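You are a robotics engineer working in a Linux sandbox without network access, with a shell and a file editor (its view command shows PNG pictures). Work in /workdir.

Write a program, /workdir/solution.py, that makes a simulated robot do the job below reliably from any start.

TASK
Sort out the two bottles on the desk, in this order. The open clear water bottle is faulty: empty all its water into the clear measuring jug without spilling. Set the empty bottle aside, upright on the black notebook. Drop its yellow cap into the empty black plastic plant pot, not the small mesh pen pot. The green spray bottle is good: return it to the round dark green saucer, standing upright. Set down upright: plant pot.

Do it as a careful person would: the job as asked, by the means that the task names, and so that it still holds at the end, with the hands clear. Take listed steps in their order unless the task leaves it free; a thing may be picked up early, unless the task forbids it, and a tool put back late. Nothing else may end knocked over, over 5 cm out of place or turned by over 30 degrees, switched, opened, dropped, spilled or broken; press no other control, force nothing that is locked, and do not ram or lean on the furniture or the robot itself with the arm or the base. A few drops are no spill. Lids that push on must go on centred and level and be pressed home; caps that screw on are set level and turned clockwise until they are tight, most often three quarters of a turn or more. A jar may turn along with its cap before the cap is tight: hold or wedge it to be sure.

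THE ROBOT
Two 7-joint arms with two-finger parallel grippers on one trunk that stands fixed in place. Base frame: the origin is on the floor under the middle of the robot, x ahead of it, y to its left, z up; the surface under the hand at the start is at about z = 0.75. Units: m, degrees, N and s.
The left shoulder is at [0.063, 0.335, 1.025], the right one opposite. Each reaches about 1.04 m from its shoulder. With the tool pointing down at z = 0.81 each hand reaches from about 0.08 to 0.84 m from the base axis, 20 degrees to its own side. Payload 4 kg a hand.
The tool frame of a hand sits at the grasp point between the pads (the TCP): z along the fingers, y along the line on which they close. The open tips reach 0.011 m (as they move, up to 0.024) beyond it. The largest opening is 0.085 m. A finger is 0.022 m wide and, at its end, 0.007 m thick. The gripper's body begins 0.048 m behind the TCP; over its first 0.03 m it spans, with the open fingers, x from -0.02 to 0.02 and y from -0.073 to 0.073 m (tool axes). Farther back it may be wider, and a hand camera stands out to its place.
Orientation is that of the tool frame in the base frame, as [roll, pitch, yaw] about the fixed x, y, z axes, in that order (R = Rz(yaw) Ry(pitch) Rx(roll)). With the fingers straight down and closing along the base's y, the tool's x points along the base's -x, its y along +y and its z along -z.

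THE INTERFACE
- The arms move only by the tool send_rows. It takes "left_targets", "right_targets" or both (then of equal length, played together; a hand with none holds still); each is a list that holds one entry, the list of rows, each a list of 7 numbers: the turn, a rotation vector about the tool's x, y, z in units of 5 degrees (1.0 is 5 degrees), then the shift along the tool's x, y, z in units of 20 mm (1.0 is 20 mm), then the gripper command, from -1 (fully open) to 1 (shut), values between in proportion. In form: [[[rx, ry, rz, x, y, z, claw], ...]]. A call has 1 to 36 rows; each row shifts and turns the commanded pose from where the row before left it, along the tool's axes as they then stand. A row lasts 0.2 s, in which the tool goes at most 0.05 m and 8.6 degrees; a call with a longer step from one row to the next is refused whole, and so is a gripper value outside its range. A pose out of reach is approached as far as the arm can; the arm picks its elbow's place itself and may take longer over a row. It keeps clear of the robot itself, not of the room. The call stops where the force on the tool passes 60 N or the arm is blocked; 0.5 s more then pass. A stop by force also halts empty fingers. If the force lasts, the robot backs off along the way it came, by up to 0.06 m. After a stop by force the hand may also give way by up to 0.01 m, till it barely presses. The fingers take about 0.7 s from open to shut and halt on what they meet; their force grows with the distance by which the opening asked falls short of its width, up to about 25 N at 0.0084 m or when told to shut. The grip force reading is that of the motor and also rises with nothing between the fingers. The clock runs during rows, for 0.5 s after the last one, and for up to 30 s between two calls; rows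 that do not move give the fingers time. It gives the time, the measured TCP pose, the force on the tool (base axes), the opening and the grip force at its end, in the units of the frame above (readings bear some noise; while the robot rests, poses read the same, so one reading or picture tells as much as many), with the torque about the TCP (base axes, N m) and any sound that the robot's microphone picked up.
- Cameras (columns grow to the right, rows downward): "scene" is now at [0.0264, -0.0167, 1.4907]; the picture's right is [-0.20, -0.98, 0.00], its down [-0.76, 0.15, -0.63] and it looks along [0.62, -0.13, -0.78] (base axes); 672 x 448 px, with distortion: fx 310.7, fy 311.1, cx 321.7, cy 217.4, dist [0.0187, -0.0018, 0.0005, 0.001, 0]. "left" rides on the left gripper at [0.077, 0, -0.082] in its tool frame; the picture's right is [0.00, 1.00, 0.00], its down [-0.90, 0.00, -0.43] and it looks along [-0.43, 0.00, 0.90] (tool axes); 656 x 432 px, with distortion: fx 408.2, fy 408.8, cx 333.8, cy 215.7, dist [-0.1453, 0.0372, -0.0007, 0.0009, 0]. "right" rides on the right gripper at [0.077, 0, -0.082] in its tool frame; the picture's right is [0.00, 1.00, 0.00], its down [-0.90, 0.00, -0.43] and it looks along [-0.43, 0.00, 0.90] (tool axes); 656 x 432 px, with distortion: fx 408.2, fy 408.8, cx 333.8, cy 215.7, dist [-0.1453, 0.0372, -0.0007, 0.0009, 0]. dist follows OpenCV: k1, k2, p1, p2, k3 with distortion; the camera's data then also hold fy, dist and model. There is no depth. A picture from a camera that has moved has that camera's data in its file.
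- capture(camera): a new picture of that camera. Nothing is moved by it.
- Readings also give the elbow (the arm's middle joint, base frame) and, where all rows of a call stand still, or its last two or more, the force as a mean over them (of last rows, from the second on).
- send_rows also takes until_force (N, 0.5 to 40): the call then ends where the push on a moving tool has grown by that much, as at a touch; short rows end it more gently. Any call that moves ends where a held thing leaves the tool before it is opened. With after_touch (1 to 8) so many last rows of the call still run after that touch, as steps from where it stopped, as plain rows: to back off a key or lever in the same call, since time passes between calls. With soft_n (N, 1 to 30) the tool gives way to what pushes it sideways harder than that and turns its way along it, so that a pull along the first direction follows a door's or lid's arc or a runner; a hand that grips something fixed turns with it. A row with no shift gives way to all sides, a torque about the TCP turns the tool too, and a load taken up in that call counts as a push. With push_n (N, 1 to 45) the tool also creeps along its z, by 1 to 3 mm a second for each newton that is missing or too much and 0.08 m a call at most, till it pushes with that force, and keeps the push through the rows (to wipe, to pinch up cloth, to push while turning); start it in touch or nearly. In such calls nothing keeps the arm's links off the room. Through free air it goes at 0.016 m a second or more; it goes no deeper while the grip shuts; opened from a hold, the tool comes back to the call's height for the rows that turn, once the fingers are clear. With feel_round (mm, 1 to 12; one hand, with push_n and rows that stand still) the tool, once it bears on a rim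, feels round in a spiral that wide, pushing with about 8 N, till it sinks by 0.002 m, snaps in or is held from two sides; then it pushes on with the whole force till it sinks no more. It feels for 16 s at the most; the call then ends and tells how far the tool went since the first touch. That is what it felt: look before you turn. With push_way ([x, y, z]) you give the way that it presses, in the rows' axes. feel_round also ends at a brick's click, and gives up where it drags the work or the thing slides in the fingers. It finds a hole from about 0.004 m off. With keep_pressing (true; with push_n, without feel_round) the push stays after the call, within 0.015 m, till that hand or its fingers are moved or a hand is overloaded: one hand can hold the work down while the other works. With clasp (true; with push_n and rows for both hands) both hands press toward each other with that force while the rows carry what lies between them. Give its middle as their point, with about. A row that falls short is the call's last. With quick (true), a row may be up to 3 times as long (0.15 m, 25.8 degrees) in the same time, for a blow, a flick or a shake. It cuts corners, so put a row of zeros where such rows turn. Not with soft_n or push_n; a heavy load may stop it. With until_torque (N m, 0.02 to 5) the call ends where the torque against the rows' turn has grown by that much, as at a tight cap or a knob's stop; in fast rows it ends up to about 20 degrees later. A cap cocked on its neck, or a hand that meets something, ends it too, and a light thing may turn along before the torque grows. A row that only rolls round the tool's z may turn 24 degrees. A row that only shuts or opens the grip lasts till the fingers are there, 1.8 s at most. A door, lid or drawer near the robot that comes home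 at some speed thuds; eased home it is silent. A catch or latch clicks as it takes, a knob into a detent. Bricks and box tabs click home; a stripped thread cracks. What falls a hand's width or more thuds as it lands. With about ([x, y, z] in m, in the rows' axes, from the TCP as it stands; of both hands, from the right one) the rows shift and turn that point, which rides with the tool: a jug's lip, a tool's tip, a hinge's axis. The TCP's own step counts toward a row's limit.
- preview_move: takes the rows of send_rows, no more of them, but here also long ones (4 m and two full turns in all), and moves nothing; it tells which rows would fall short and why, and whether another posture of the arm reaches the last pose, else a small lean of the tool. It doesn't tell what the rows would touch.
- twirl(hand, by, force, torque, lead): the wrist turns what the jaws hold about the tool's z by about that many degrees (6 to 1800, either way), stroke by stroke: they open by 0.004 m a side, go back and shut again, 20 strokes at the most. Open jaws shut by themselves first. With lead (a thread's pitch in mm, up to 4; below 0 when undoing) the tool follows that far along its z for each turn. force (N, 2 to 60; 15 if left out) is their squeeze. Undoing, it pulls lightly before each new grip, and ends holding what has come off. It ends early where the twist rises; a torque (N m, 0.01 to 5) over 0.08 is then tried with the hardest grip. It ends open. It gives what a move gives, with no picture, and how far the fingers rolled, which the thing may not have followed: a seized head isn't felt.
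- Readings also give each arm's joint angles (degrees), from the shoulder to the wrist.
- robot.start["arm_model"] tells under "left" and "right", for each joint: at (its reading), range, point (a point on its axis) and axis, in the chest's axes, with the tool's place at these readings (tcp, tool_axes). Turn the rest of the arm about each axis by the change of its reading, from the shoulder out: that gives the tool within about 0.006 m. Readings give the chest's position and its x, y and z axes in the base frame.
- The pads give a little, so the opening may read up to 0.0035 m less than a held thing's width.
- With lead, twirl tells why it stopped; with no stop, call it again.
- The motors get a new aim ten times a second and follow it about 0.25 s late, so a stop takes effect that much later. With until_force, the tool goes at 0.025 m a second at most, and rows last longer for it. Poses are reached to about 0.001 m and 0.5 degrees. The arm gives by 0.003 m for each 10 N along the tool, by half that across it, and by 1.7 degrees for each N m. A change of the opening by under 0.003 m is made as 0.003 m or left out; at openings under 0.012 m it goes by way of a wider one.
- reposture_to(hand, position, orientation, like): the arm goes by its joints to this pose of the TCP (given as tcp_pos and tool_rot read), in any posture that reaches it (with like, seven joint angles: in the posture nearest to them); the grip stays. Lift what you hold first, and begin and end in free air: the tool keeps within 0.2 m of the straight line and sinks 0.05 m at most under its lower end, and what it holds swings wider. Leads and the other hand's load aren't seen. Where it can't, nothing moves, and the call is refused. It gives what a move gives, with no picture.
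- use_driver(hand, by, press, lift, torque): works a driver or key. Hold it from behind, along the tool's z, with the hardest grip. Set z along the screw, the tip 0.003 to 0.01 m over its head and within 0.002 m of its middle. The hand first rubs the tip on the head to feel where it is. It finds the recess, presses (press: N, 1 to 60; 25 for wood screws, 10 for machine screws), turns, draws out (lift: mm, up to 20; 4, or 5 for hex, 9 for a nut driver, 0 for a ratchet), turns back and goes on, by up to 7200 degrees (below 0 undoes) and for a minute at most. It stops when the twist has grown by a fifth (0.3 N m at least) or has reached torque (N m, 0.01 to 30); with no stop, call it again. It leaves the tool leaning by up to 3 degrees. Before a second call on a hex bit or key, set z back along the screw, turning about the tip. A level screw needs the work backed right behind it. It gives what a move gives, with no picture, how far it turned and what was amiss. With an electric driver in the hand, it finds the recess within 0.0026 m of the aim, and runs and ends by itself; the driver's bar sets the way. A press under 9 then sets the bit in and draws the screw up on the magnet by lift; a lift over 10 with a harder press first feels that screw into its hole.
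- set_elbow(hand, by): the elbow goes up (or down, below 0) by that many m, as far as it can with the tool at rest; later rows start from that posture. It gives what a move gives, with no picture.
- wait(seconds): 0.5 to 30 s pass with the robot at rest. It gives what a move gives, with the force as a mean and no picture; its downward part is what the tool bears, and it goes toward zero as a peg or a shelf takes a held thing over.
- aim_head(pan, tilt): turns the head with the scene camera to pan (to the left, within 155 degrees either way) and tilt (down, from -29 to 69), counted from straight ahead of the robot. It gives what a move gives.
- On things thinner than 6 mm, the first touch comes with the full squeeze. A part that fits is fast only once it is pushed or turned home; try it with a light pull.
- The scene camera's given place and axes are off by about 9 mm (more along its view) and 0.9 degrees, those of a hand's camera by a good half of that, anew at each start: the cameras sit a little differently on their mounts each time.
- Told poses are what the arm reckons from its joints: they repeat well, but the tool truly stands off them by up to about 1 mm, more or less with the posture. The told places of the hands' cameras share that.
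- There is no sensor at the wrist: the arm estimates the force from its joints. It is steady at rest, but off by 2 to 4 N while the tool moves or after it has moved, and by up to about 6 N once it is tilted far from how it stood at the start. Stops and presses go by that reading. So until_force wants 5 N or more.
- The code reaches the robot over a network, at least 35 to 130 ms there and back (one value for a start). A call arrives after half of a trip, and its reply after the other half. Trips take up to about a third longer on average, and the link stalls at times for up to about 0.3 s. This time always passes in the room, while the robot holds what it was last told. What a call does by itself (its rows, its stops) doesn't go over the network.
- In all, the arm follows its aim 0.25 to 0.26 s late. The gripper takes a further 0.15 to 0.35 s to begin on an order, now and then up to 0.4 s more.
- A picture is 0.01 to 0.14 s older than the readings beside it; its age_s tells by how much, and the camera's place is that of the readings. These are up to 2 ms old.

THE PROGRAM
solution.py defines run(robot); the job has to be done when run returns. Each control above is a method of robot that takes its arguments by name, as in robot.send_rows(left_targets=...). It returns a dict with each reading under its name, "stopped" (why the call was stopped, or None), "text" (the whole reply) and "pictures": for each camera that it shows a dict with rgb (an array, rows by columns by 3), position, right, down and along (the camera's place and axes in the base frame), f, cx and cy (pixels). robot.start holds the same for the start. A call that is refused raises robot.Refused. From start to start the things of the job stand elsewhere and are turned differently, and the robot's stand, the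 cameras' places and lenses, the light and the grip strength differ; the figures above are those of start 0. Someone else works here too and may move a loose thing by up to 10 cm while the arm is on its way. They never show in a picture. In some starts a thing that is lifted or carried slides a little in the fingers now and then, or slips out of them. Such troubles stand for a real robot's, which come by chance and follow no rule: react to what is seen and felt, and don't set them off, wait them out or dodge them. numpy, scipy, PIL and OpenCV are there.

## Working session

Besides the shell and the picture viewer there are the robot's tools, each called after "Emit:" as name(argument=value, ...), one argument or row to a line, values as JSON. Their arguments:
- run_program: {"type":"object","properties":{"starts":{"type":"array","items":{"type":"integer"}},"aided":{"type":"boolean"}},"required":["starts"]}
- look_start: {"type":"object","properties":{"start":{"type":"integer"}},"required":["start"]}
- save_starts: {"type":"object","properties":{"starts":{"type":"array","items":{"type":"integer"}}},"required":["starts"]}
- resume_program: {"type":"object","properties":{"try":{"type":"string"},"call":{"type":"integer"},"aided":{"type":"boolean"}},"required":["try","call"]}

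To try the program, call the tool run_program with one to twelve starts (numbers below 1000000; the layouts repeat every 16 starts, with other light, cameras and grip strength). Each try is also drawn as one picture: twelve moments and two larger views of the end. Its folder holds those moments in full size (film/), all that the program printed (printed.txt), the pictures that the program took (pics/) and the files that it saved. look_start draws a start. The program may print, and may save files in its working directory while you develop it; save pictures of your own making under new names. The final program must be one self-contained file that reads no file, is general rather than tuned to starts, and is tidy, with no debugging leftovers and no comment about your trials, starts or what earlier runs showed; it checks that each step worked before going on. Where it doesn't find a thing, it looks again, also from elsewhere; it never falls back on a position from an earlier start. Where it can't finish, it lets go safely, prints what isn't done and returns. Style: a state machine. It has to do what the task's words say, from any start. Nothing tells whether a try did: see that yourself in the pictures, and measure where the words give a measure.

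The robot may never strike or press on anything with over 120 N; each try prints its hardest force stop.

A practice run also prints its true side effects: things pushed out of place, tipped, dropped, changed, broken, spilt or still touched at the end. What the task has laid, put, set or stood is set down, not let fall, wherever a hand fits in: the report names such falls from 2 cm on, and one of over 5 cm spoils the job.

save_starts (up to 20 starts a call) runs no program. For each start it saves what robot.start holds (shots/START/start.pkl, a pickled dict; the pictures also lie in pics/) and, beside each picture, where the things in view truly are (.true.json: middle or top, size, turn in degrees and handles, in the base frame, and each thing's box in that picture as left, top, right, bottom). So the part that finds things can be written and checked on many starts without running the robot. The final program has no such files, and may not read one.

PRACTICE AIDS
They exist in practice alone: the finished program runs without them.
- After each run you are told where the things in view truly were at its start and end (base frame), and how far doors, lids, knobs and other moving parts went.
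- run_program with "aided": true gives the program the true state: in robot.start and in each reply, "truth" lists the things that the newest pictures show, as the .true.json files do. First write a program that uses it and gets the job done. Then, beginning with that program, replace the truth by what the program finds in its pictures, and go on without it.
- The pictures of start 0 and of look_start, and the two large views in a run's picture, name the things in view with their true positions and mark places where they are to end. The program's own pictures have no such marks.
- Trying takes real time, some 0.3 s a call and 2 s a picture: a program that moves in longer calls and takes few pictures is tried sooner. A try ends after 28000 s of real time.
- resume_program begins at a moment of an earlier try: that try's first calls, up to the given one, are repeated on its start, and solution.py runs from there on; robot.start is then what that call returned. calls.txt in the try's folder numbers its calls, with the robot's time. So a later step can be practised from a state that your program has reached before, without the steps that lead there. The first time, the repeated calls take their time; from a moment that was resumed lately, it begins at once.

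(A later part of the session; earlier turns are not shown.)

Emit:
run_program(
  starts=[23,21,25,27,28,30],
  aided=true,
)

```text
start 23: the program ran to its end; ended at 411 s after 167 calls; force stops 0; side effects: none; picture: runs/008_start23/film.png
truly, at the start (base frame, m): water bottle middle [0.45, -0.033, 0.856], turned 114.0 degrees; water jug middle [0.503, 0.143, 0.822], turned -127.0 degrees; song notebook middle [0.732, 0.291, 0.756], turned -95.0 degrees; lid middle [0.57, 0.42, 0.756], turned -90.0 degrees; plastic plant pot middle [0.445, 0.331, 0.81], turned 93.0 degrees; plant mister middle [0.792, -0.315, 0.862], turned -24.0 degrees; plant saucer middle [0.478, -0.375, 0.76], turned -136.0 degrees
truly, at the end (base frame, m): water bottle middle [0.68, 0.297, 0.869], turned 49.0 degrees; water jug middle [0.503, 0.143, 0.822], turned -127.0 degrees; song notebook middle [0.732, 0.291, 0.756], turned -95.0 degrees; lid middle [0.57, 0.42, 0.756], turned -90.0 degrees; plastic plant pot middle [0.445, 0.331, 0.81], turned 93.0 degrees; plant mister middle [0.792, -0.315, 0.862], turned -24.0 degrees; plant saucer middle [0.478, -0.375, 0.76], turned -136.0 degrees; plant mister trigger middle [0.764, -0.302, 0.93], turned to -0.0 degrees (shut 0.0, open 20.0)
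truly, parts that move: plant mister trigger turns from 0 (shut) to 20 (open) degrees: -0 at the start, -0 to -0 on the way, -0 at the end; g four piano key turns from 0 (shut) to 2 (open) degrees: -0 at the start, -0 to -0 on the way, -0 at the end; f four piano key turns from 0 (shut) to 2 (open) degrees: -0 at the start, -0 to -0 on the way, -0 at the end; a four piano key turns from 0 (shut) to 2 (open) degrees: -0 at the start, -0 to -0 on the way, -0 at the end; e four piano key turns from 0 (shut) to 2 (open) degrees: -0 at the start, -0 to -0 on the way, -0 at the end; b four piano key turns from 0 (shut) to 2 (open) degrees: -0 at the start, -0 to -0 on the way, -0 at the end; d four piano key turns from 0 (shut) to 2 (open) degrees: -0 at the start, -0 to -0 on the way, -0 at the end; f three piano key turns from 0 (shut) to 2 (open) degrees: -0 at the start, -0 to -0 on the way, -0 at the end
stand_bottle: the notebook is no longer seen
stand_bottle: the notebook has moved
stand_bottle: the notebook has moved
stand_bottle: the notebook has moved
stand_bottle: the notebook has moved
stand_bottle: the notebook has moved
Not done: stand the water bottle on the notebook.
Not done: drop the cap into the plant pot.
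Not done: stand the spray bottle on the saucer.

start 21: the program ran to its end; ended at 547 s after 203 calls; force stops 0; side effects: none; picture: runs/008_start21/film.png
truly, at the start (base frame, m): water bottle middle [0.569, -0.227, 0.856], turned 141.0 degrees; water jug middle [0.493, 0.09, 0.822], turned -60.0 degrees; song notebook middle [0.714, 0.303, 0.756], turned -5.0 degrees; lid middle [0.57, 0.47, 0.756], turned -90.0 degrees; plastic plant pot middle [0.469, 0.356, 0.81], turned 108.0 degrees; plant mister middle [0.664, -0.346, 0.862], turned 35.0 degrees; plant saucer middle [0.499, -0.57, 0.76], turned 110.0 degrees
truly, at the end (base frame, m): water bottle middle [0.746, 0.275, 0.869], turned 165.0 degrees; water jug middle [0.493, 0.09, 0.822], turned -60.0 degrees; song notebook middle [0.714, 0.303, 0.756], turned -5.0 degrees; lid middle [0.57, 0.47, 0.756], turned -90.0 degrees; plastic plant pot middle [0.462, 0.346, 0.81], turned 108.0 degrees; plant mister middle [0.664, -0.346, 0.862], turned 35.0 degrees; plant saucer middle [0.499, -0.57, 0.76], turned 110.0 degrees; plant mister trigger middle [0.639, -0.364, 0.93], turned to -0.0 degrees (shut 0.0, open 20.0)
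truly, parts that move: plant mister trigger turns from 0 (shut) to 20 (open) degrees: -0 at the start, -0 to -0 on the way, -0 at the end; g four piano key turns from 0 (shut) to 2 (open) degrees: -0 at the start, -0 to -0 on the way, -0 at the end; a four piano key turns from 0 (shut) to 2 (open) degrees: -0 at the start, -0 to -0 on the way, -0 at the end; f four piano key turns from 0 (shut) to 2 (open) degrees: -0 at the start, -0 to -0 on the way, -0 at the end; b four piano key turns from 0 (shut) to 2 (open) degrees: -0 at the start, -0 to -0 on the way, -0 at the end; g six piano key turns from 0 (shut) to 2 (open) degrees: -0 at the start, -0 to -0 on the way, -0 at the end; f six piano key turns from 0 (shut) to 2 (open) degrees: -0 at the start, -0 to -0 on the way, -0 at the end; a six piano key turns from 0 (shut) to 2 (open) degrees: -0 at the start, -0 to -0 on the way, -0 at the end
pour: the jug is no longer seen
pour: the left hand was stopped: stopped in row 9 (left hand): the arm was blocked (upper arm on something outside); the commanded pose is now the measured one
stand_bottle: the notebook has moved
stand_bottle: the left hand fell short of its pose
stand_bottle: the notebook has moved
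stand_bottle: the notebook has moved
stand_bottle: the notebook has moved
stand_bottle: the notebook has moved
Not done: stand the water bottle on the notebook.
Not done: drop the cap into the plant pot.
Not done: stand the spray bottle on the saucer.

start 25: the program ran to its end; ended at 402 s after 156 calls; force stops 0; side effects: none; picture: runs/008_start25/film.png
truly, at the start (base frame, m): water bottle middle [0.525, -0.321, 0.856], turned 135.0 degrees; water jug middle [0.579, 0.047, 0.822], turned 38.0 degrees; song notebook middle [0.86, 0.23, 0.756], turned -10.0 degrees; lid middle [0.67, 0.42, 0.756], turned -90.0 degrees; plastic plant pot middle [0.598, 0.239, 0.81], turned -104.0 degrees; plant mister middle [0.858, -0.328, 0.862], turned -173.0 degrees; plant saucer middle [0.591, -0.53, 0.76], turned -15.0 degrees
truly, at the end (base frame, m): water bottle middle [0.847, 0.166, 0.869], turned 144.0 degrees; water jug middle [0.579, 0.047, 0.822], turned 38.0 degrees; song notebook middle [0.86, 0.23, 0.756], turned -10.0 degrees; lid middle [0.67, 0.42, 0.756], turned -90.0 degrees; plastic plant pot middle [0.598, 0.239, 0.81], turned -104.0 degrees; plant mister middle [0.858, -0.328, 0.862], turned -173.0 degrees; plant saucer middle [0.591, -0.53, 0.76], turned -15.0 degrees
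truly, parts that move: plant mister trigger turns from 0 (shut) to 20 (open) degrees: -0 at the start, -0 to -0 on the way, -0 at the end; g three piano key turns from 0 (shut) to 2 (open) degrees: -0 at the start, -0 to -0 on the way, -0 at the end; a three piano key turns from 0 (shut) to 2 (open) degrees: -0 at the start, -0 to -0 on the way, -0 at the end; f three piano key turns from 0 (shut) to 2 (open) degrees: -0 at the start, -0 to -0 on the way, -0 at the end; b three piano key turns from 0 (shut) to 2 (open) degrees: -0 at the start, -0 to -0 on the way, -0 at the end; e three piano key turns from 0 (shut) to 2 (open) degrees: -0 at the start, -0 to -0 on the way, -0 at the end; c four piano key turns from 0 (shut) to 2 (open) degrees: -0 at the start, -0 to -0 on the way, -0 at the end; d three piano key turns from 0 (shut) to 2 (open) degrees: -0 at the start, -0 to -0 on the way, -0 at the end
stand_bottle: the notebook has moved
stand_bottle: the notebook has moved
stand_bottle: the notebook has moved
stand_bottle: the notebook has moved
stand_bottle: the notebook has moved
stand_bottle: the notebook has moved
Not done: stand the water bottle on the notebook.
Not done: drop the cap into the plant pot.
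Not done: stand the spray bottle on the saucer.

start 27: the program ran to its end; ended at 297 s after 105 calls; force stops 0; side effects: water bottle tipped; picture: runs/008_start27/film.png
truly, at the start (base frame, m): water bottle middle [0.703, -0.205, 0.856], turned 168.0 degrees; water jug middle [0.591, 0.076, 0.822], turned -150.0 degrees; song notebook middle [0.839, 0.303, 0.756], turned 96.0 degrees; lid middle [0.67, 0.47, 0.756], turned -90.0 degrees; plastic plant pot middle [0.568, 0.328, 0.81], turned 28.0 degrees; plant mister middle [0.884, -0.345, 0.862], turned 134.0 degrees; plant saucer middle [0.57, -0.394, 0.76], turned 74.0 degrees
truly, at the end (base frame, m): water bottle middle [0.65, 0.377, 0.784], turned 57.0 degrees; water jug middle [0.591, 0.076, 0.822], turned -150.0 degrees; song notebook middle [0.839, 0.303, 0.756], turned 96.0 degrees; lid middle [0.67, 0.47, 0.756], turned -90.0 degrees; plastic plant pot middle [0.568, 0.328, 0.81], turned 28.0 degrees; plant mister middle [0.884, -0.345, 0.862], turned 134.0 degrees; plant saucer middle [0.57, -0.394, 0.76], turned 74.0 degrees
truly, parts that move: plant mister trigger turns from 0 (shut) to 20 (open) degrees: -0 at the start, -0 to -0 on the way, -0 at the end; f six piano key turns from 0 (shut) to 2 (open) degrees: -0 at the start, -0 to -0 on the way, -0 at the end; g six piano key turns from 0 (shut) to 2 (open) degrees: -0 at the start, -0 to -0 on the way, -0 at the end; a six piano key turns from 0 (shut) to 2 (open) degrees: -0 at the start, -0 to -0 on the way, -0 at the end; e six piano key turns from 0 (shut) to 2 (open) degrees: -0 at the start, -0 to -0 on the way, -0 at the end; b six piano key turns from 0 (shut) to 2 (open) degrees: -0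 at the start, -0 to -0 on the way, -0 at the end; g three piano key turns from 0 (shut) to 2 (open) degrees: -0 at the start, -0 to -0 on the way, -0 at the end; f three piano key turns from 0 (shut) to 2 (open) degrees: -0 at the start, -0 to -0 on the way, -0 at the end
stand_bottle: the notebook has moved
stand_bottle: the notebook has moved
recover: the bottle is not held properly
take_bottle: there is no clear way for the arm
take_bottle: there is no clear way for the arm
take_bottle: there is no clear way for the arm
take_bottle: there is no clear way for the arm
take_bottle: there is no clear way for the arm
take_bottle: there is no clear way for the arm
Not done: stand the water bottle on the notebook.
Not done: drop the cap into the plant pot.
Not done: stand the spray bottle on the saucer.

start 28: the program ran to its end; ended at 373 s after 146 calls; force stops 0; side effects: none; picture: runs/008_start28/film.png
truly, at the start (base frame, m): water bottle middle [0.658, -0.256, 0.856], turned -135.0 degrees; water jug middle [0.603, 0.044, 0.822], turned -121.0 degrees; song notebook middle [0.823, 0.196, 0.756], turned 7.0 degrees; plastic plant pot middle [0.503, 0.273, 0.81], turned -6.0 degrees; plant mister middle [0.862, -0.476, 0.862], turned -157.0 degrees; plant saucer middle [0.538, -0.564, 0.76], turned 168.0 degrees
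truly, at the end (base frame, m): water bottle middle [0.85, 0.232, 0.869], turned -145.0 degrees; water jug middle [0.603, 0.044, 0.822], turned -121.0 degrees; song notebook middle [0.823, 0.196, 0.756], turned 7.0 degrees; lid middle [0.62, 0.37, 0.756], turned -90.0 degrees; plastic plant pot middle [0.503, 0.273, 0.81], turned -6.0 degrees; plant mister middle [0.862, -0.476, 0.862], turned -157.0 degrees; plant saucer middle [0.538, -0.564, 0.76], turned 168.0 degrees
truly, parts that move: plant mister trigger turns from 0 (shut) to 20 (open) degrees: -0 at the start, -0 to -0 on the way, -0 at the end; d six piano key turns from 0 (shut) to 2 (open) degrees: -0 at the start, -0 to -0 on the way, -0 at the end; c six piano key turns from 0 (shut) to 2 (open) degrees: -0 at the start, -0 to -0 on the way, -0 at the end; b five piano key turns from 0 (shut) to 2 (open) degrees: -0 at the start, -0 to -0 on the way, -0 at the end; e six piano key turns from 0 (shut) to 2 (open) degrees: -0 at the start, -0 to -0 on the way, -0 at the end; f six piano key turns from 0 (shut) to 2 (open) degrees: -0 at the start, -0 to -0 on the way, -0 at the end; g six piano key turns from 0 (shut) to 2 (open) degrees: -0 at the start, -0 to -0 on the way, -0 at the end; g three piano key turns from 0 (shut) to 2 (open) degrees: -0 at the start, -0 to -0 on the way, -0 at the end
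stand_bottle: the notebook has moved
stand_bottle: the notebook has moved
stand_bottle: the notebook has moved
stand_bottle: the notebook has moved
stand_bottle: the notebook has moved
stand_bottle: the notebook has moved
Not done: stand the water bottle on the notebook.
Not done: drop the cap into the plant pot.
Not done: stand the spray bottle on the saucer.

start 30: the program ran to its end; ended at 340 s after 132 calls; force stops 0; side effects: none; picture: runs/008_start30/film.png
truly, at the start (base frame, m): water bottle middle [0.471, -0.332, 0.856], turned 76.0 degrees; water jug middle [0.507, -0.019, 0.822], turned 146.0 degrees; song notebook middle [0.74, 0.205, 0.756], turned 10.0 degrees; lid middle [0.57, 0.37, 0.756], turned -90.0 degrees; plastic plant pot middle [0.444, 0.309, 0.81], turned -93.0 degrees; plant mister middle [0.814, -0.325, 0.862], turned 135.0 degrees; plant saucer middle [0.482, -0.568, 0.76], turned -12.0 degrees
truly, at the end (base frame, m): water bottle middle [0.746, 0.161, 0.869], turned 60.0 degrees; water jug middle [0.507, -0.019, 0.822], turned 146.0 degrees; song notebook middle [0.74, 0.205, 0.756], turned 10.0 degrees; lid middle [0.57, 0.37, 0.756], turned -90.0 degrees; plastic plant pot middle [0.444, 0.309, 0.81], turned -93.0 degrees; plant mister middle [0.814, -0.325, 0.862], turned 135.0 degrees; plant saucer middle [0.482, -0.568, 0.76], turned -12.0 degrees
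truly, parts that move: plant mister trigger turns from 0 (shut) to 20 (open) degrees: -0 at the start, -0 to -0 on the way, -0 at the end; f three piano key turns from 0 (shut) to 2 (open) degrees: -0 at the start, -0 to -0 on the way, -0 at the end; g three piano key turns from 0 (shut) to 2 (open) degrees: -0 at the start, -0 to -0 on the way, -0 at the end; e three piano key turns from 0 (shut) to 2 (open) degrees: -0 at the start, -0 to -0 on the way, -0 at the end; a three piano key turns from 0 (shut) to 2 (open) degrees: -0 at the start, -0 to -0 on the way, -0 at the end; d three piano key turns from 0 (shut) to 2 (open) degrees: -0 at the start, -0 to -0 on the way, -0 at the end; b three piano key turns from 0 (shut) to 2 (open) degrees: -0 at the start, -0 to -0 on the way, -0 at the end; c three piano key turns from 0 (shut) to 2 (open) degrees: -0 at the start, -0 to -0 on the way, -0 at the end
stand_bottle: the notebook has moved
stand_bottle: the notebook has moved
stand_bottle: the notebook has moved
stand_bottle: the notebook has moved
stand_bottle: the notebook has moved
stand_bottle: the notebook has moved
Not done: stand the water bottle on the notebook.
Not done: drop the cap into the plant pot.
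Not done: stand the spray bottle on the saucer.
```

```bash
cd /workdir && for s in 25 30 28; do grep -E 'find notebook|state|!!' runs/008_start$s/log.txt | head -12; done; python3 tools/brief.py 008_start2[17] | cut -c1-200 | head -70
```

```text
== state survey 0
  find notebook 3 0.81 [0.862 0.23  0.75 ] yaw 170 err [ 2. -0.  0.]
== state take_bottle 37
== state pour 83
== state stand_bottle 236
  find notebook 3 0.54 [0.851 0.169 0.75 ] yaw -7 err [ -9. -61.   0.]
!! stand_bottle: the notebook has moved
== state recover 274
== state survey 278
  find notebook 3 0.44 NONE
  find notebook 3 0.43 NONE
  find notebook 4 0.67 [0.849 0.164 0.75 ] yaw 170 err [-11. -66.   0.]
== state survey 0
  find notebook 3 0.96 [0.743 0.205 0.75 ] yaw 10 err [ 3. -0.  0.]
== state take_bottle 86
== state pour 123
== state stand_bottle 289
  find notebook 3 0.62 [0.752 0.145 0.75 ] yaw -169 err [ 12. -60.   0.]
!! stand_bottle: the notebook has moved
== state recover 319
== state survey 323
  find notebook 3 0.57 [0.748 0.16  0.75 ] yaw 9 err [  8. -45.   0.]
== state stand_bottle 340
  find notebook 3 0.87 [0.74  0.211 0.75 ] yaw 10 err [-0.  6.  0.]
== state survey 0
  find notebook 3 0.89 [0.825 0.196 0.75 ] yaw 6 err [ 2. -0.  0.]
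== state take_bottle 47
== state pour 105
== state stand_bottle 288
  find notebook 3 0.51 [0.855 0.229 0.75 ] yaw 97 err [32. 33.  0.]
!! stand_bottle: the notebook has moved
== state recover 315
== state survey 319
  find notebook 3 0.56 [0.852 0.231 0.75 ] yaw 100 err [29. 35.  0.]
== state stand_bottle 337
  find notebook 3 0.83 [0.82 0.2  0.75] yaw 6 err [-3.  4.  0.]
===== 008_start21 real 1272
   pour find jug 3 0.30 NONE
   pour !! pour: the jug is no longer seen
   survey find pot 3 0.50 NONE
   survey find jug 3 0.48 NONE
   survey find cap 3 0.57/0.74/0.31 NONE
   survey find pot 3 0.50 NONE
   survey find jug 3 0.48 NONE
   survey find jug 4 0.57 [0.485 0.104 0.75 ] yaw 149 err [-0. -0.  1.] dyaw -150
   pour !! pour: the left hand was stopped: stopped in row 9 (left hand): the arm was blocked (upper arm on something outside); the commanded pose is now the measured one
   survey CHANGE plastic plant pot [0.469, 0.356, 0.81] -> [0.462, 0.346, 0.81] tilt 0 yaw 108.0
   stand_bottle find notebook 3 0.53 [0.715 0.25  0.75 ] yaw -5 err [  1. -53.   0.]
   stand_bottle !! stand_bottle: the notebook has moved
   survey find notebook 3 0.55 [0.969 0.427 0.75 ] yaw -6 err [255. 124.   0.]
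   survey find cap 3 0.79/0.97/0.50 NONE
   stand_bottle -15  63  13 -12   4] gap 0.0592 24.5 F [-4.7, 1.7, 17.9]  {'heard': 'click, click, click, click', 'hardest press of base, trunk or arm so far': '48 N', 'stops so far': 1}
   stand_bottle !! stand_bottle: the left hand fell short of its pose
   recover 925] [ 29  36 -12 104 -10 -24  14] gap 0.0612 20.1 F [-0.9, -3.4, 2.2]  {'heard': 'click, click', 'hardest press of base, trunk or arm so far': '48 N', 'stops so far': 1}
   stand_bottle find notebook 3 0.56 [0.724 0.353 0.75 ] yaw 174 err [10. 50.  0.]
   stand_bottle !! stand_bottle: the notebook has moved
   survey find notebook 3 0.42 NONE
   survey find mug 3 0.50 NONE
   survey find cap 3 0.57/0.85/0.45 NONE
   survey find notebook 3 0.42 NONE
   survey find notebook 4 0.68 [0.746 0.271 0.75 ] yaw 84 err [ 32. -32.   0.]
   stand_bottle find notebook 3 0.85 [0.719 0.311 0.75 ] yaw -5 err [5. 8. 0.]
   stand_bottle !! stand_bottle: the notebook has moved
   stand_bottle find notebook 3 0.55 [0.722 0.35  0.75 ] yaw -5 err [ 8. 47.  0.]
   stand_bottle !! stand_bottle: the notebook has moved
   survey find notebook 3 0.42 NONE
   survey find mug 3 0.41 NONE
   survey find cap 3 0.57/0.76/0.49 NONE
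   survey find notebook 3 0.42 NONE
   survey find notebook 4 0.65 [0.746 0.272 0.75 ] yaw 84 err [ 32. -31.   0.]
   stand_bottle find notebook 3 0.84 [0.719 0.311 0.75 ] yaw -5 err [5. 8. 0.]
   stand_bottle !! stand_bottle: the notebook has moved
   give_up !! Not done: stand the water bottle on the notebook.
   give_up !! Not done: drop the cap into the plant pot.
   give_up !! Not done: stand the spray bottle on the saucer.
   low pot 50 note 42 sauc 90 mug 41 tamb 85 spra 79 bott 66 jug 48 cap 56 bott* 79 jug** 30 note* 53
===== 008_start27 real 764 
   stand_bottle find notebook 3 0.60 [0.808 0.34  0.75 ] yaw 8 err [-31.  37.   0.]
   stand_bottle !! stand_bottle: the notebook has moved
   survey find notebook 3 0.43 NONE
   survey find notebook 3 0.43 NONE
   survey find notebook 4 0.61 [0.802 0.335 0.75 ] yaw 6 err [-37.  32.   0.]
   stand_bottle find notebook 3 0.83 [0.842 0.314 0.75 ] yaw 96 err [ 3. 11.  0.]
   stand_bottle !! stand_bottle: the notebook has moved
   recover   56  40  34] gap 0.0136 2.4 F [2.2, -0.1, -0.1] stopped in row 10 (left hand): the held thing left the tool; the commanded pose is now the measured one {'heard': 'thud'}
   recover !! recover: the bottle is not held properly
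   survey find bottle 3 0.31/0.78 [0.734 0.318 0.794] yaw 56 FALLEN 146 err [-4. -1.  1.]
   take_bottle !! take_bottle: there is no clear way for the arm
   survey find bottle 3 0.30/0.85 [0.735 0.321 0.796] yaw 58 FALLEN 148 err [-6. -1.  4.]
   take_bottle !! take_bottle: there is no clear way for the arm
   survey find bottle 3 0.31/0.86 [0.736 0.32  0.793] yaw -121 FALLEN 148 err [-5. -2.  1.]
   take_bottle !! take_bottle: there is no clear way for the arm
   survey find bottle 3 0.31/0.84 [0.735 0.318 0.794] yaw 57 FALLEN 147 err [-4. -1.  1.]
   take_bottle !! take_bottle: there is no clear way for the arm
   survey find bottle 3 0.31/0.84 [0.735 0.318 0.794] yaw -122 FALLEN 147 err [-4. -1.  1.]
   take_bottle !! take_bottle: there is no clear way for the arm
   survey find bottle 3 0.32/0.86 [0.735 0.32  0.796] yaw -122 FALLEN 148 err [-6. -1.  3.]
   take_bottle !! take_bottle: there is no clear way for the arm
   give_up !! Not done: stand the water bottle on the notebook.
   give_up !! Not done: drop the cap into the plant pot.
   give_up !! Not done: stand the spray bottle on the saucer.
   low pot 81 note 43 sauc 111 mug 76 tamb 99 spra 56 bott 30 jug 67 cap 77 bott* 85 jug** 71 note* 60
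```

```bash
cd /workdir && wc -l src/*.py tools/*.py && cat src/00_head.py src/10_geom.py src/20_plan.py
```

```text
    54 src/00_head.py
    63 src/10_geom.py
   220 src/20_plan.py
    97 src/30_rig.py
   418 src/40_vision.py
   196 src/50_ways.py
   395 src/60_job.py
    79 src/dev_log.py
    32 tools/botx.py
    19 tools/brief.py
    27 tools/cal.py
    22 tools/cal2.py
    18 tools/cam.py
    19 tools/ch.py
    43 tools/col.py
    21 tools/crop.py
    25 tools/data.py
    33 tools/diag.py
    42 tools/ev.py
    18 tools/evj.py
    85 tools/fake.py
    42 tools/feas.py
    14 tools/feas2.py
    22 tools/feas3.py
    23 tools/feas4.py
    55 tools/feas5.py
    13 tools/fp.py
    20 tools/geo.py
    19 tools/jh.py
    21 tools/jh2.py
    23 tools/jugx.py
    47 tools/kin.py
    12 tools/maps.py
    17 tools/over.py
    16 tools/parts.py
    12 tools/pv.py
    15 tools/tr.py
    33 tools/tune.py
    16 tools/vl.py
    95 tools/xlib.py
  2441 total
"""Sorts out the two bottles on the desk.

The left hand empties the water bottle into the jug, stands it on the notebook
and drops its cap into the plant pot; the right hand stands the spray bottle on
the saucer. Things are found by fitting their shapes to the pictures, and every
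move is tried on a model of the arm first. Job is the state machine on top.

Lengths are in metres and angles in degrees; joint vectors are in radians.
A pose is a pair of a position and a matrix whose columns are the axes.
"""
from collections import Counter
from contextlib import suppress
from copy import copy
from dataclasses import dataclass, field, replace
from itertools import product

import cv2
import numpy as np
from scipy.optimize import least_squares
from scipy.spatial.transform import Rotation

UP = np.array([0.0, 0.0, 1.0])
OTHER = {"left": "right", "right": "left"}

DESK = 0.75
DESK_AREA = np.array([[0.38, -0.74], [0.98, 0.66]])
CLUTTER_TOP = DESK + 0.05       # the flat things lying about
PIANO_TOP = DESK + 0.115

BOTTLE_RADIUS, BOTTLE_HEIGHT = 0.032, 0.213
JUG_RADIUS, JUG_HEIGHT = 0.059, 0.145
POT_RADIUS, POT_HEIGHT, POT_FLOOR = 0.065, 0.12, 0.003
CAP_RADIUS, CAP_HEIGHT = 0.016, 0.013
NOTEBOOK_HALF, NOTEBOOK_HEIGHT = np.array([0.076, 0.105]), 0.013
SAUCER_RADIUS, SAUCER_HEIGHT, SAUCER_FLOOR = 0.097, 0.019, 0.005


class Setback(Exception):
    """A step did not work out; the state machine decides what follows."""


@dataclass
class Thing:
    """Where a thing is: the foot of its upright axis, and its own axes."""
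    foot: np.ndarray
    axes: np.ndarray = field(default_factory=lambda: np.eye(3))

    @property
    def upright(self):
        return self.axes[2, 2] > 0.9

    def at(self, height):
        """The point that far up its axis."""
        return self.foot + height * self.axes[:, 2]
# ---------------------------------------------------------------- geometry

def heading(yaw):
    """The level unit vector at that bearing."""
    yaw = np.radians(yaw)
    return np.stack([np.cos(yaw), np.sin(yaw), np.zeros_like(yaw)], axis=-1)


def bearing(vector):
    return float(np.degrees(np.arctan2(vector[1], vector[0])))


def apart(a, b):
    """The level distance between two points."""
    return float(np.hypot(a[0] - b[0], a[1] - b[1]))


def angle_between(a, b):
    cosine = a @ b / (np.linalg.norm(a) * np.linalg.norm(b))
    return float(np.degrees(np.arccos(np.clip(cosine, -1, 1))))


def turn(axis, angle):
    return Rotation.from_rotvec(np.asarray(axis) * np.radians(angle)).as_matrix()


def tool_axes(yaw, dip, flipped=False):
    """Fingers along a bearing, dipping below the level, with level jaws.

    The hand's camera is underneath, or on top if flipped.
    """
    z = np.cos(np.radians(dip)) * heading(yaw) - np.sin(np.radians(dip)) * UP
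    y = heading(yaw + (-90 if flipped else 90))
    return np.column_stack([np.cross(y, z), y, z])


def between(start, end, step, turn_step):
    """Evenly spaced poses after start up to end; both may be stacks of poses."""
    (p0, r0), (p1, r1) = start, end
    twist = Rotation.from_matrix(np.swapaxes(r0, -1, -2) @ r1).as_rotvec()
    count = max(np.linalg.norm(p1 - p0, axis=-1).max() / step,
                np.degrees(np.linalg.norm(twist, axis=-1).max()) / turn_step)
    count = max(1, int(np.ceil(count)))
    return [(p0 + (p1 - p0) * share, r0 @ Rotation.from_rotvec(twist * share).as_matrix())
            for share in np.arange(1, count + 1) / count]


def raised(pose, height):
    return pose[0] + height * UP, pose[1]


def backed(pose, distance):
    """The pose drawn back along the fingers."""
    return pose[0] - distance * pose[1][:, 2], pose[1]


def placed(balls, position, axes):
    """Balls (x, y, z, radius) of a frame, in the base frame; takes stacks of poses."""
    centres = position[..., None, :] + balls[:, :3] @ np.swapaxes(axes, -1, -2)
    radii = np.broadcast_to(balls[:, 3:], centres.shape[:-1] + (1,))
    return np.concatenate([centres, radii], axis=-1)


# ---------------------------------------------------------------- planning

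CAMERA_PLACE = np.array([0.077, 0.0, -0.082])
CAMERA_LEAN = 25.5
FULL_GAP = 0.085


def fingertip(gap):
    """How far the tips reach beyond the TCP at that opening."""
    return 0.024 - 0.013 * (gap / FULL_GAP) ** 2


def hand_balls(gap):
    """The gripper with its camera as balls in the tool frame."""
    balls = [(0.081, 0, -0.097, 0.021), (0.063, 0, -0.153, 0.02), (-0.043, 0, -0.1, 0.023)]
    balls += [(0, 0, -depth, 0.042) for depth in (0.12, 0.16, 0.2, 0.24)]
    for side in (-1, 1):
        balls += [(0, side * (gap / 2 + 0.004), 0.004, 0.011),
                  (0, side * (gap / 2 + 0.012), -0.028, 0.02),
                  (0, side * (0.04 + gap / 6), -0.07, 0.021),
                  (0, side * 0.018, -0.072, 0.024),
                  (0.063, side * 0.03, -0.153, 0.02)]
    return np.array(balls, float)


class ArmModel:
    """An arm's kinematics, for many postures at once."""

    COMFORT = np.radians([15, 12, 15, 5, 15, 10, 15])   # wanted slack to each joint's ends

    def __init__(self, model, chest):
        self.zero = np.radians(model["at"])
        self.low, self.high = np.radians(model["range"]).T
        self.low[3] = np.radians(8)     # a straight elbow is singular
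        self.axes = np.array(model["axis"], float)
        self.axes /= np.linalg.norm(self.axes, axis=1, keepdims=True)
        self.skew = np.cross(np.eye(3), self.axes[:, None])
        points = np.vstack([model["point"], model["tcp"]]) + chest
        self.base, self.links = points[0], np.diff(points, axis=0)
        self.tool = Rotation.from_matrix(np.transpose(model["tool_axes"])).as_matrix()

    def forward(self, q):
        """The tool's position and axes, and each joint's point and axis."""
        angle = (q - self.zero)[..., None, None]
        turns = np.eye(3) + np.sin(angle) * self.skew + (1 - np.cos(angle)) * (self.skew @ self.skew)
        points, axes = np.empty(q.shape + (3,)), np.empty(q.shape + (3,))
        at, frame = self.base, np.eye(3)
        for joint in range(7):
            frame = frame @ turns[:, joint]
            points[:, joint], axes[:, joint] = at, frame @ self.axes[joint]
            at = at + frame @ self.links[joint]
        return at, frame @ self.tool, points, axes

    def follow(self, q, position, axes, rounds=2, damping=0.01):
        """Goes to a pose by the least joint motion, as the arm does; also tells the miss."""
        for _ in range(rounds):
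            at, frame, points, joint_axes = self.forward(q)
            twist = Rotation.from_matrix(axes @ np.swapaxes(frame, 1, 2)).as_rotvec()
            error = np.hstack([position - at, twist])
            columns = np.concatenate([np.cross(joint_axes, at[:, None] - points), joint_axes], axis=2)
            normal = np.swapaxes(columns, 1, 2) @ columns + damping ** 2 * np.eye(6)
            change = (columns @ np.linalg.solve(normal, error[..., None]))[..., 0]
            change /= np.maximum(1, np.abs(change).max(axis=1, keepdims=True) / 0.5)
            q = np.clip(q + change, self.low, self.high)
        return q, np.linalg.norm(error, axis=1)

    def postures(self, poses, near, seeds):
        """Assorted postures that reach the poses, each with the number of its pose."""
        which = np.repeat(np.arange(len(poses)), seeds)
        q = np.random.default_rng(0).uniform(0.85 * self.low, 0.85 * self.high, (len(which), 7))
        q[::3] = near + 0.4 * (q[::3] - near)
        q[::seeds] = near
        position, axes = (np.array(part)[which] for part in zip(*poses))
        q, miss = self.follow(q, position, axes, rounds=30, damping=0.03)
        return q[miss < 0.001], which[miss < 0.001]

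    def slack(self, q):
        """How far the tightest joint is from its end, 1 being comfortable."""
        return (np.minimum(q - self.low, self.high - q) / self.COMFORT).min(axis=1)

    @staticmethod
    def link_balls(points):
        """Upper arm, forearm and wrist as balls."""
        shoulder, elbow, wrist = points[:, 1:2], points[:, 3:4], points[:, 5:6]
        share = np.linspace(0.25, 1, 4)[:, None]
        centres = np.concatenate([shoulder + share * (elbow - shoulder), elbow + share * (wrist - elbow)], axis=1)
        return np.concatenate([centres, np.full(centres.shape[:2] + (1,), 0.055)], axis=2)


@dataclass
class Space:
    """What a moving arm has to keep clear of, and the shape of its hand."""
    columns: np.ndarray         # upright cylinders: x, y, radius, top
    others: np.ndarray          # balls of the robot's other arm
    hand: np.ndarray            # balls in the tool frame
    load: np.ndarray            # balls of the held thing in the tool frame
    floor: float = CLUTTER_TOP
    wanted: float = 0.025       # the clearance that counts as comfortable

    BOUNDS = np.array([[-0.3, -0.9], [1.0, 0.9]])
    TRUNK = np.array([[0.0, 0.0, 0.08, 1.6]])

    @staticmethod
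    def _from_columns(balls, columns):
        offset = balls[:, :, None, :2] - columns[:, :2]
        across = np.hypot(offset[..., 0], offset[..., 1]) - columns[:, 2]
        above = balls[:, :, None, 2] - columns[:, 3]
        distance = np.where((across > 0) & (above > 0), np.hypot(across, above), np.maximum(across, above))
        return (distance - balls[:, :, None, 3]).min(axis=(1, 2), initial=1.0)

    def room(self, position, axes, points):
        """The least clearance of each posture, 1 being comfortable."""
        hand, links = placed(self.hand, position, axes), ArmModel.link_balls(points)
        near = np.concatenate([hand, placed(self.load, position, axes)], axis=1)
        close = np.minimum(self._from_columns(near, self.columns),
                           (hand[..., 2] - hand[..., 3]).min(axis=1) - self.floor + self.wanted / 2)
        coarse = np.concatenate([links, near[:, ::3]], axis=1)
        gaps = np.linalg.norm(coarse[:, :, None, :3] - self.others[:, :3], axis=3)
        wide = np.min([(gaps - coarse[:, :, None, 3] - self.others[:, 3]).min(axis=(1, 2)) - 0.02,
                       self._from_columns(links, self.columns),
                       self._from_columns(coarse, self.TRUNK),
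                       links[..., 2].min(axis=1) - 0.055 - CLUTTER_TOP,
                       (coarse[..., :2] - self.BOUNDS[0]).min(axis=(1, 2)),
                       (self.BOUNDS[1] - coarse[..., :2]).min(axis=(1, 2))], axis=0)
        return np.minimum(close / self.wanted, wide / 0.06)

    def lift_needed(self, pose, margin):
        """How far the pose has to rise to pass above everything, floor included."""
        balls = placed(np.vstack([self.hand, self.load]), *pose)
        reach = balls[:, 3:] + margin
        across = np.linalg.norm(balls[:, None, :2] - self.columns[:, :2], axis=2) - self.columns[:, 2]
        rise = self.columns[:, 3] + np.sqrt(np.maximum(reach ** 2 - np.maximum(across, 0) ** 2, 0))
        over = np.where(across < reach, rise, -np.inf).max(axis=1, initial=-np.inf)
        return float((np.maximum(over, self.floor + balls[:, 3]) - balls[:, 2]).max())


@dataclass
class Way:
    """One way to do a stage: the poses to pass, and how unwelcome it is."""
    poses: list
    cost: float = 0.0
    label: object = None

    def same(self, other):
        return self.label == other.label


class Search:
    """Beam search through stages of ways, played on the arm's model."""

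    WIDTH = 48

    def __init__(self, arm, q):
        self.arm = arm
        self.q = q[None]
        self.ease = np.ones(1)      # the least slack or clearance met so far
        self.cost = np.zeros(1)
        self.story = [[]]           # (way, posture at its end) for each stage

    def swing(self, ways, space, seeds=40):
        """A stage in which the joints go straight to any posture at a way's only pose."""
        start = self.q[0]
        q, which = self.arm.postures([way.poses[0] for way in ways], start, seeds)
        ease = self.arm.slack(q)
        if len(q):
            for share in np.linspace(0, 1, 13)[1:]:
                ease = np.minimum(ease, space.room(*self.arm.forward(start + share * (q - start))[:3]))
        travel = np.abs(q - start).max(axis=1, initial=0)
        return self._keep(ways, np.zeros(len(q), int), which, q, ease, 0.08 * travel, len(q))

    def glide(self, ways, space, onward=None):
        """A stage of straight tool moves; onward(last way, way) says which may follow which."""
        pairs = [(parent, number) for parent, story in enumerate(self.story) for number, way in enumerate(ways)
                 if onward is None or onward(story[-1][0], way)]
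        parents, which = np.array(pairs, int).reshape(-1, 2).T
        q, ease, travel = self.q[parents], np.ones(len(pairs)), np.zeros(len(pairs))
        pose = self.arm.forward(q)[:2]
        for key in zip(*(way.poses for way in ways)) if pairs else ():
            end = tuple(np.array(part)[which] for part in zip(*key))
            for position, axes in between(pose, end, 0.04, 10):
                moved, _ = self.arm.follow(q, position, axes)
                at, frame, points, _ = self.arm.forward(moved)
                jump = np.abs(moved - q).max(axis=1)
                astray = np.linalg.norm(at - position, axis=1) + 0.1 * np.abs(frame - axes).max(axis=(1, 2))
                ease = np.min([ease, self.arm.slack(moved), space.room(at, frame, points),
                               2 - astray / 0.002, 3 - jump / 0.25], axis=0)
                q, travel = moved, travel + jump
            pose = end
        return self._keep(ways, parents, which, q, ease, 0.02 * travel, self.WIDTH)

    def _keep(self, ways, parents, which, q, ease, cost, width):
        ease = np.minimum(ease, self.ease[parents])
        cost = cost + self.cost[parents] + np.array([way.cost for way in ways])[which]
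        order = np.argsort(cost - ease)
        order = order[ease[order] > 0.05]
        _, first = np.unique(np.c_[which[order], np.round(q[order] / 0.35)], axis=0, return_index=True)
        order = order[np.sort(first)[:width]]
        if not len(order):
            raise Setback("there is no clear way for the arm")
        self.story = [self.story[parents[i]] + [(ways[which[i]], q[i])] for i in order]
        self.q, self.ease, self.cost = q[order], ease[order], cost[order]
        return self

    def split(self, kind):
        """One search for each kind of first way, the most promising first."""
        kinds = [kind(story[0][0]) for story in self.story]
        for chosen in dict.fromkeys(kinds):
            part, rows = copy(self), [row for row, each in enumerate(kinds) if each == chosen]
            part.story = [self.story[row] for row in rows]
            part.q, part.ease, part.cost = self.q[rows], self.ease[rows], self.cost[rows]
            yield part

    @property
    def merit(self):
        return self.ease[0] - self.cost[0]

    @property
    def first(self):
        """The best story's first way, and the posture at its end."""
        return self.story[0][0]
```

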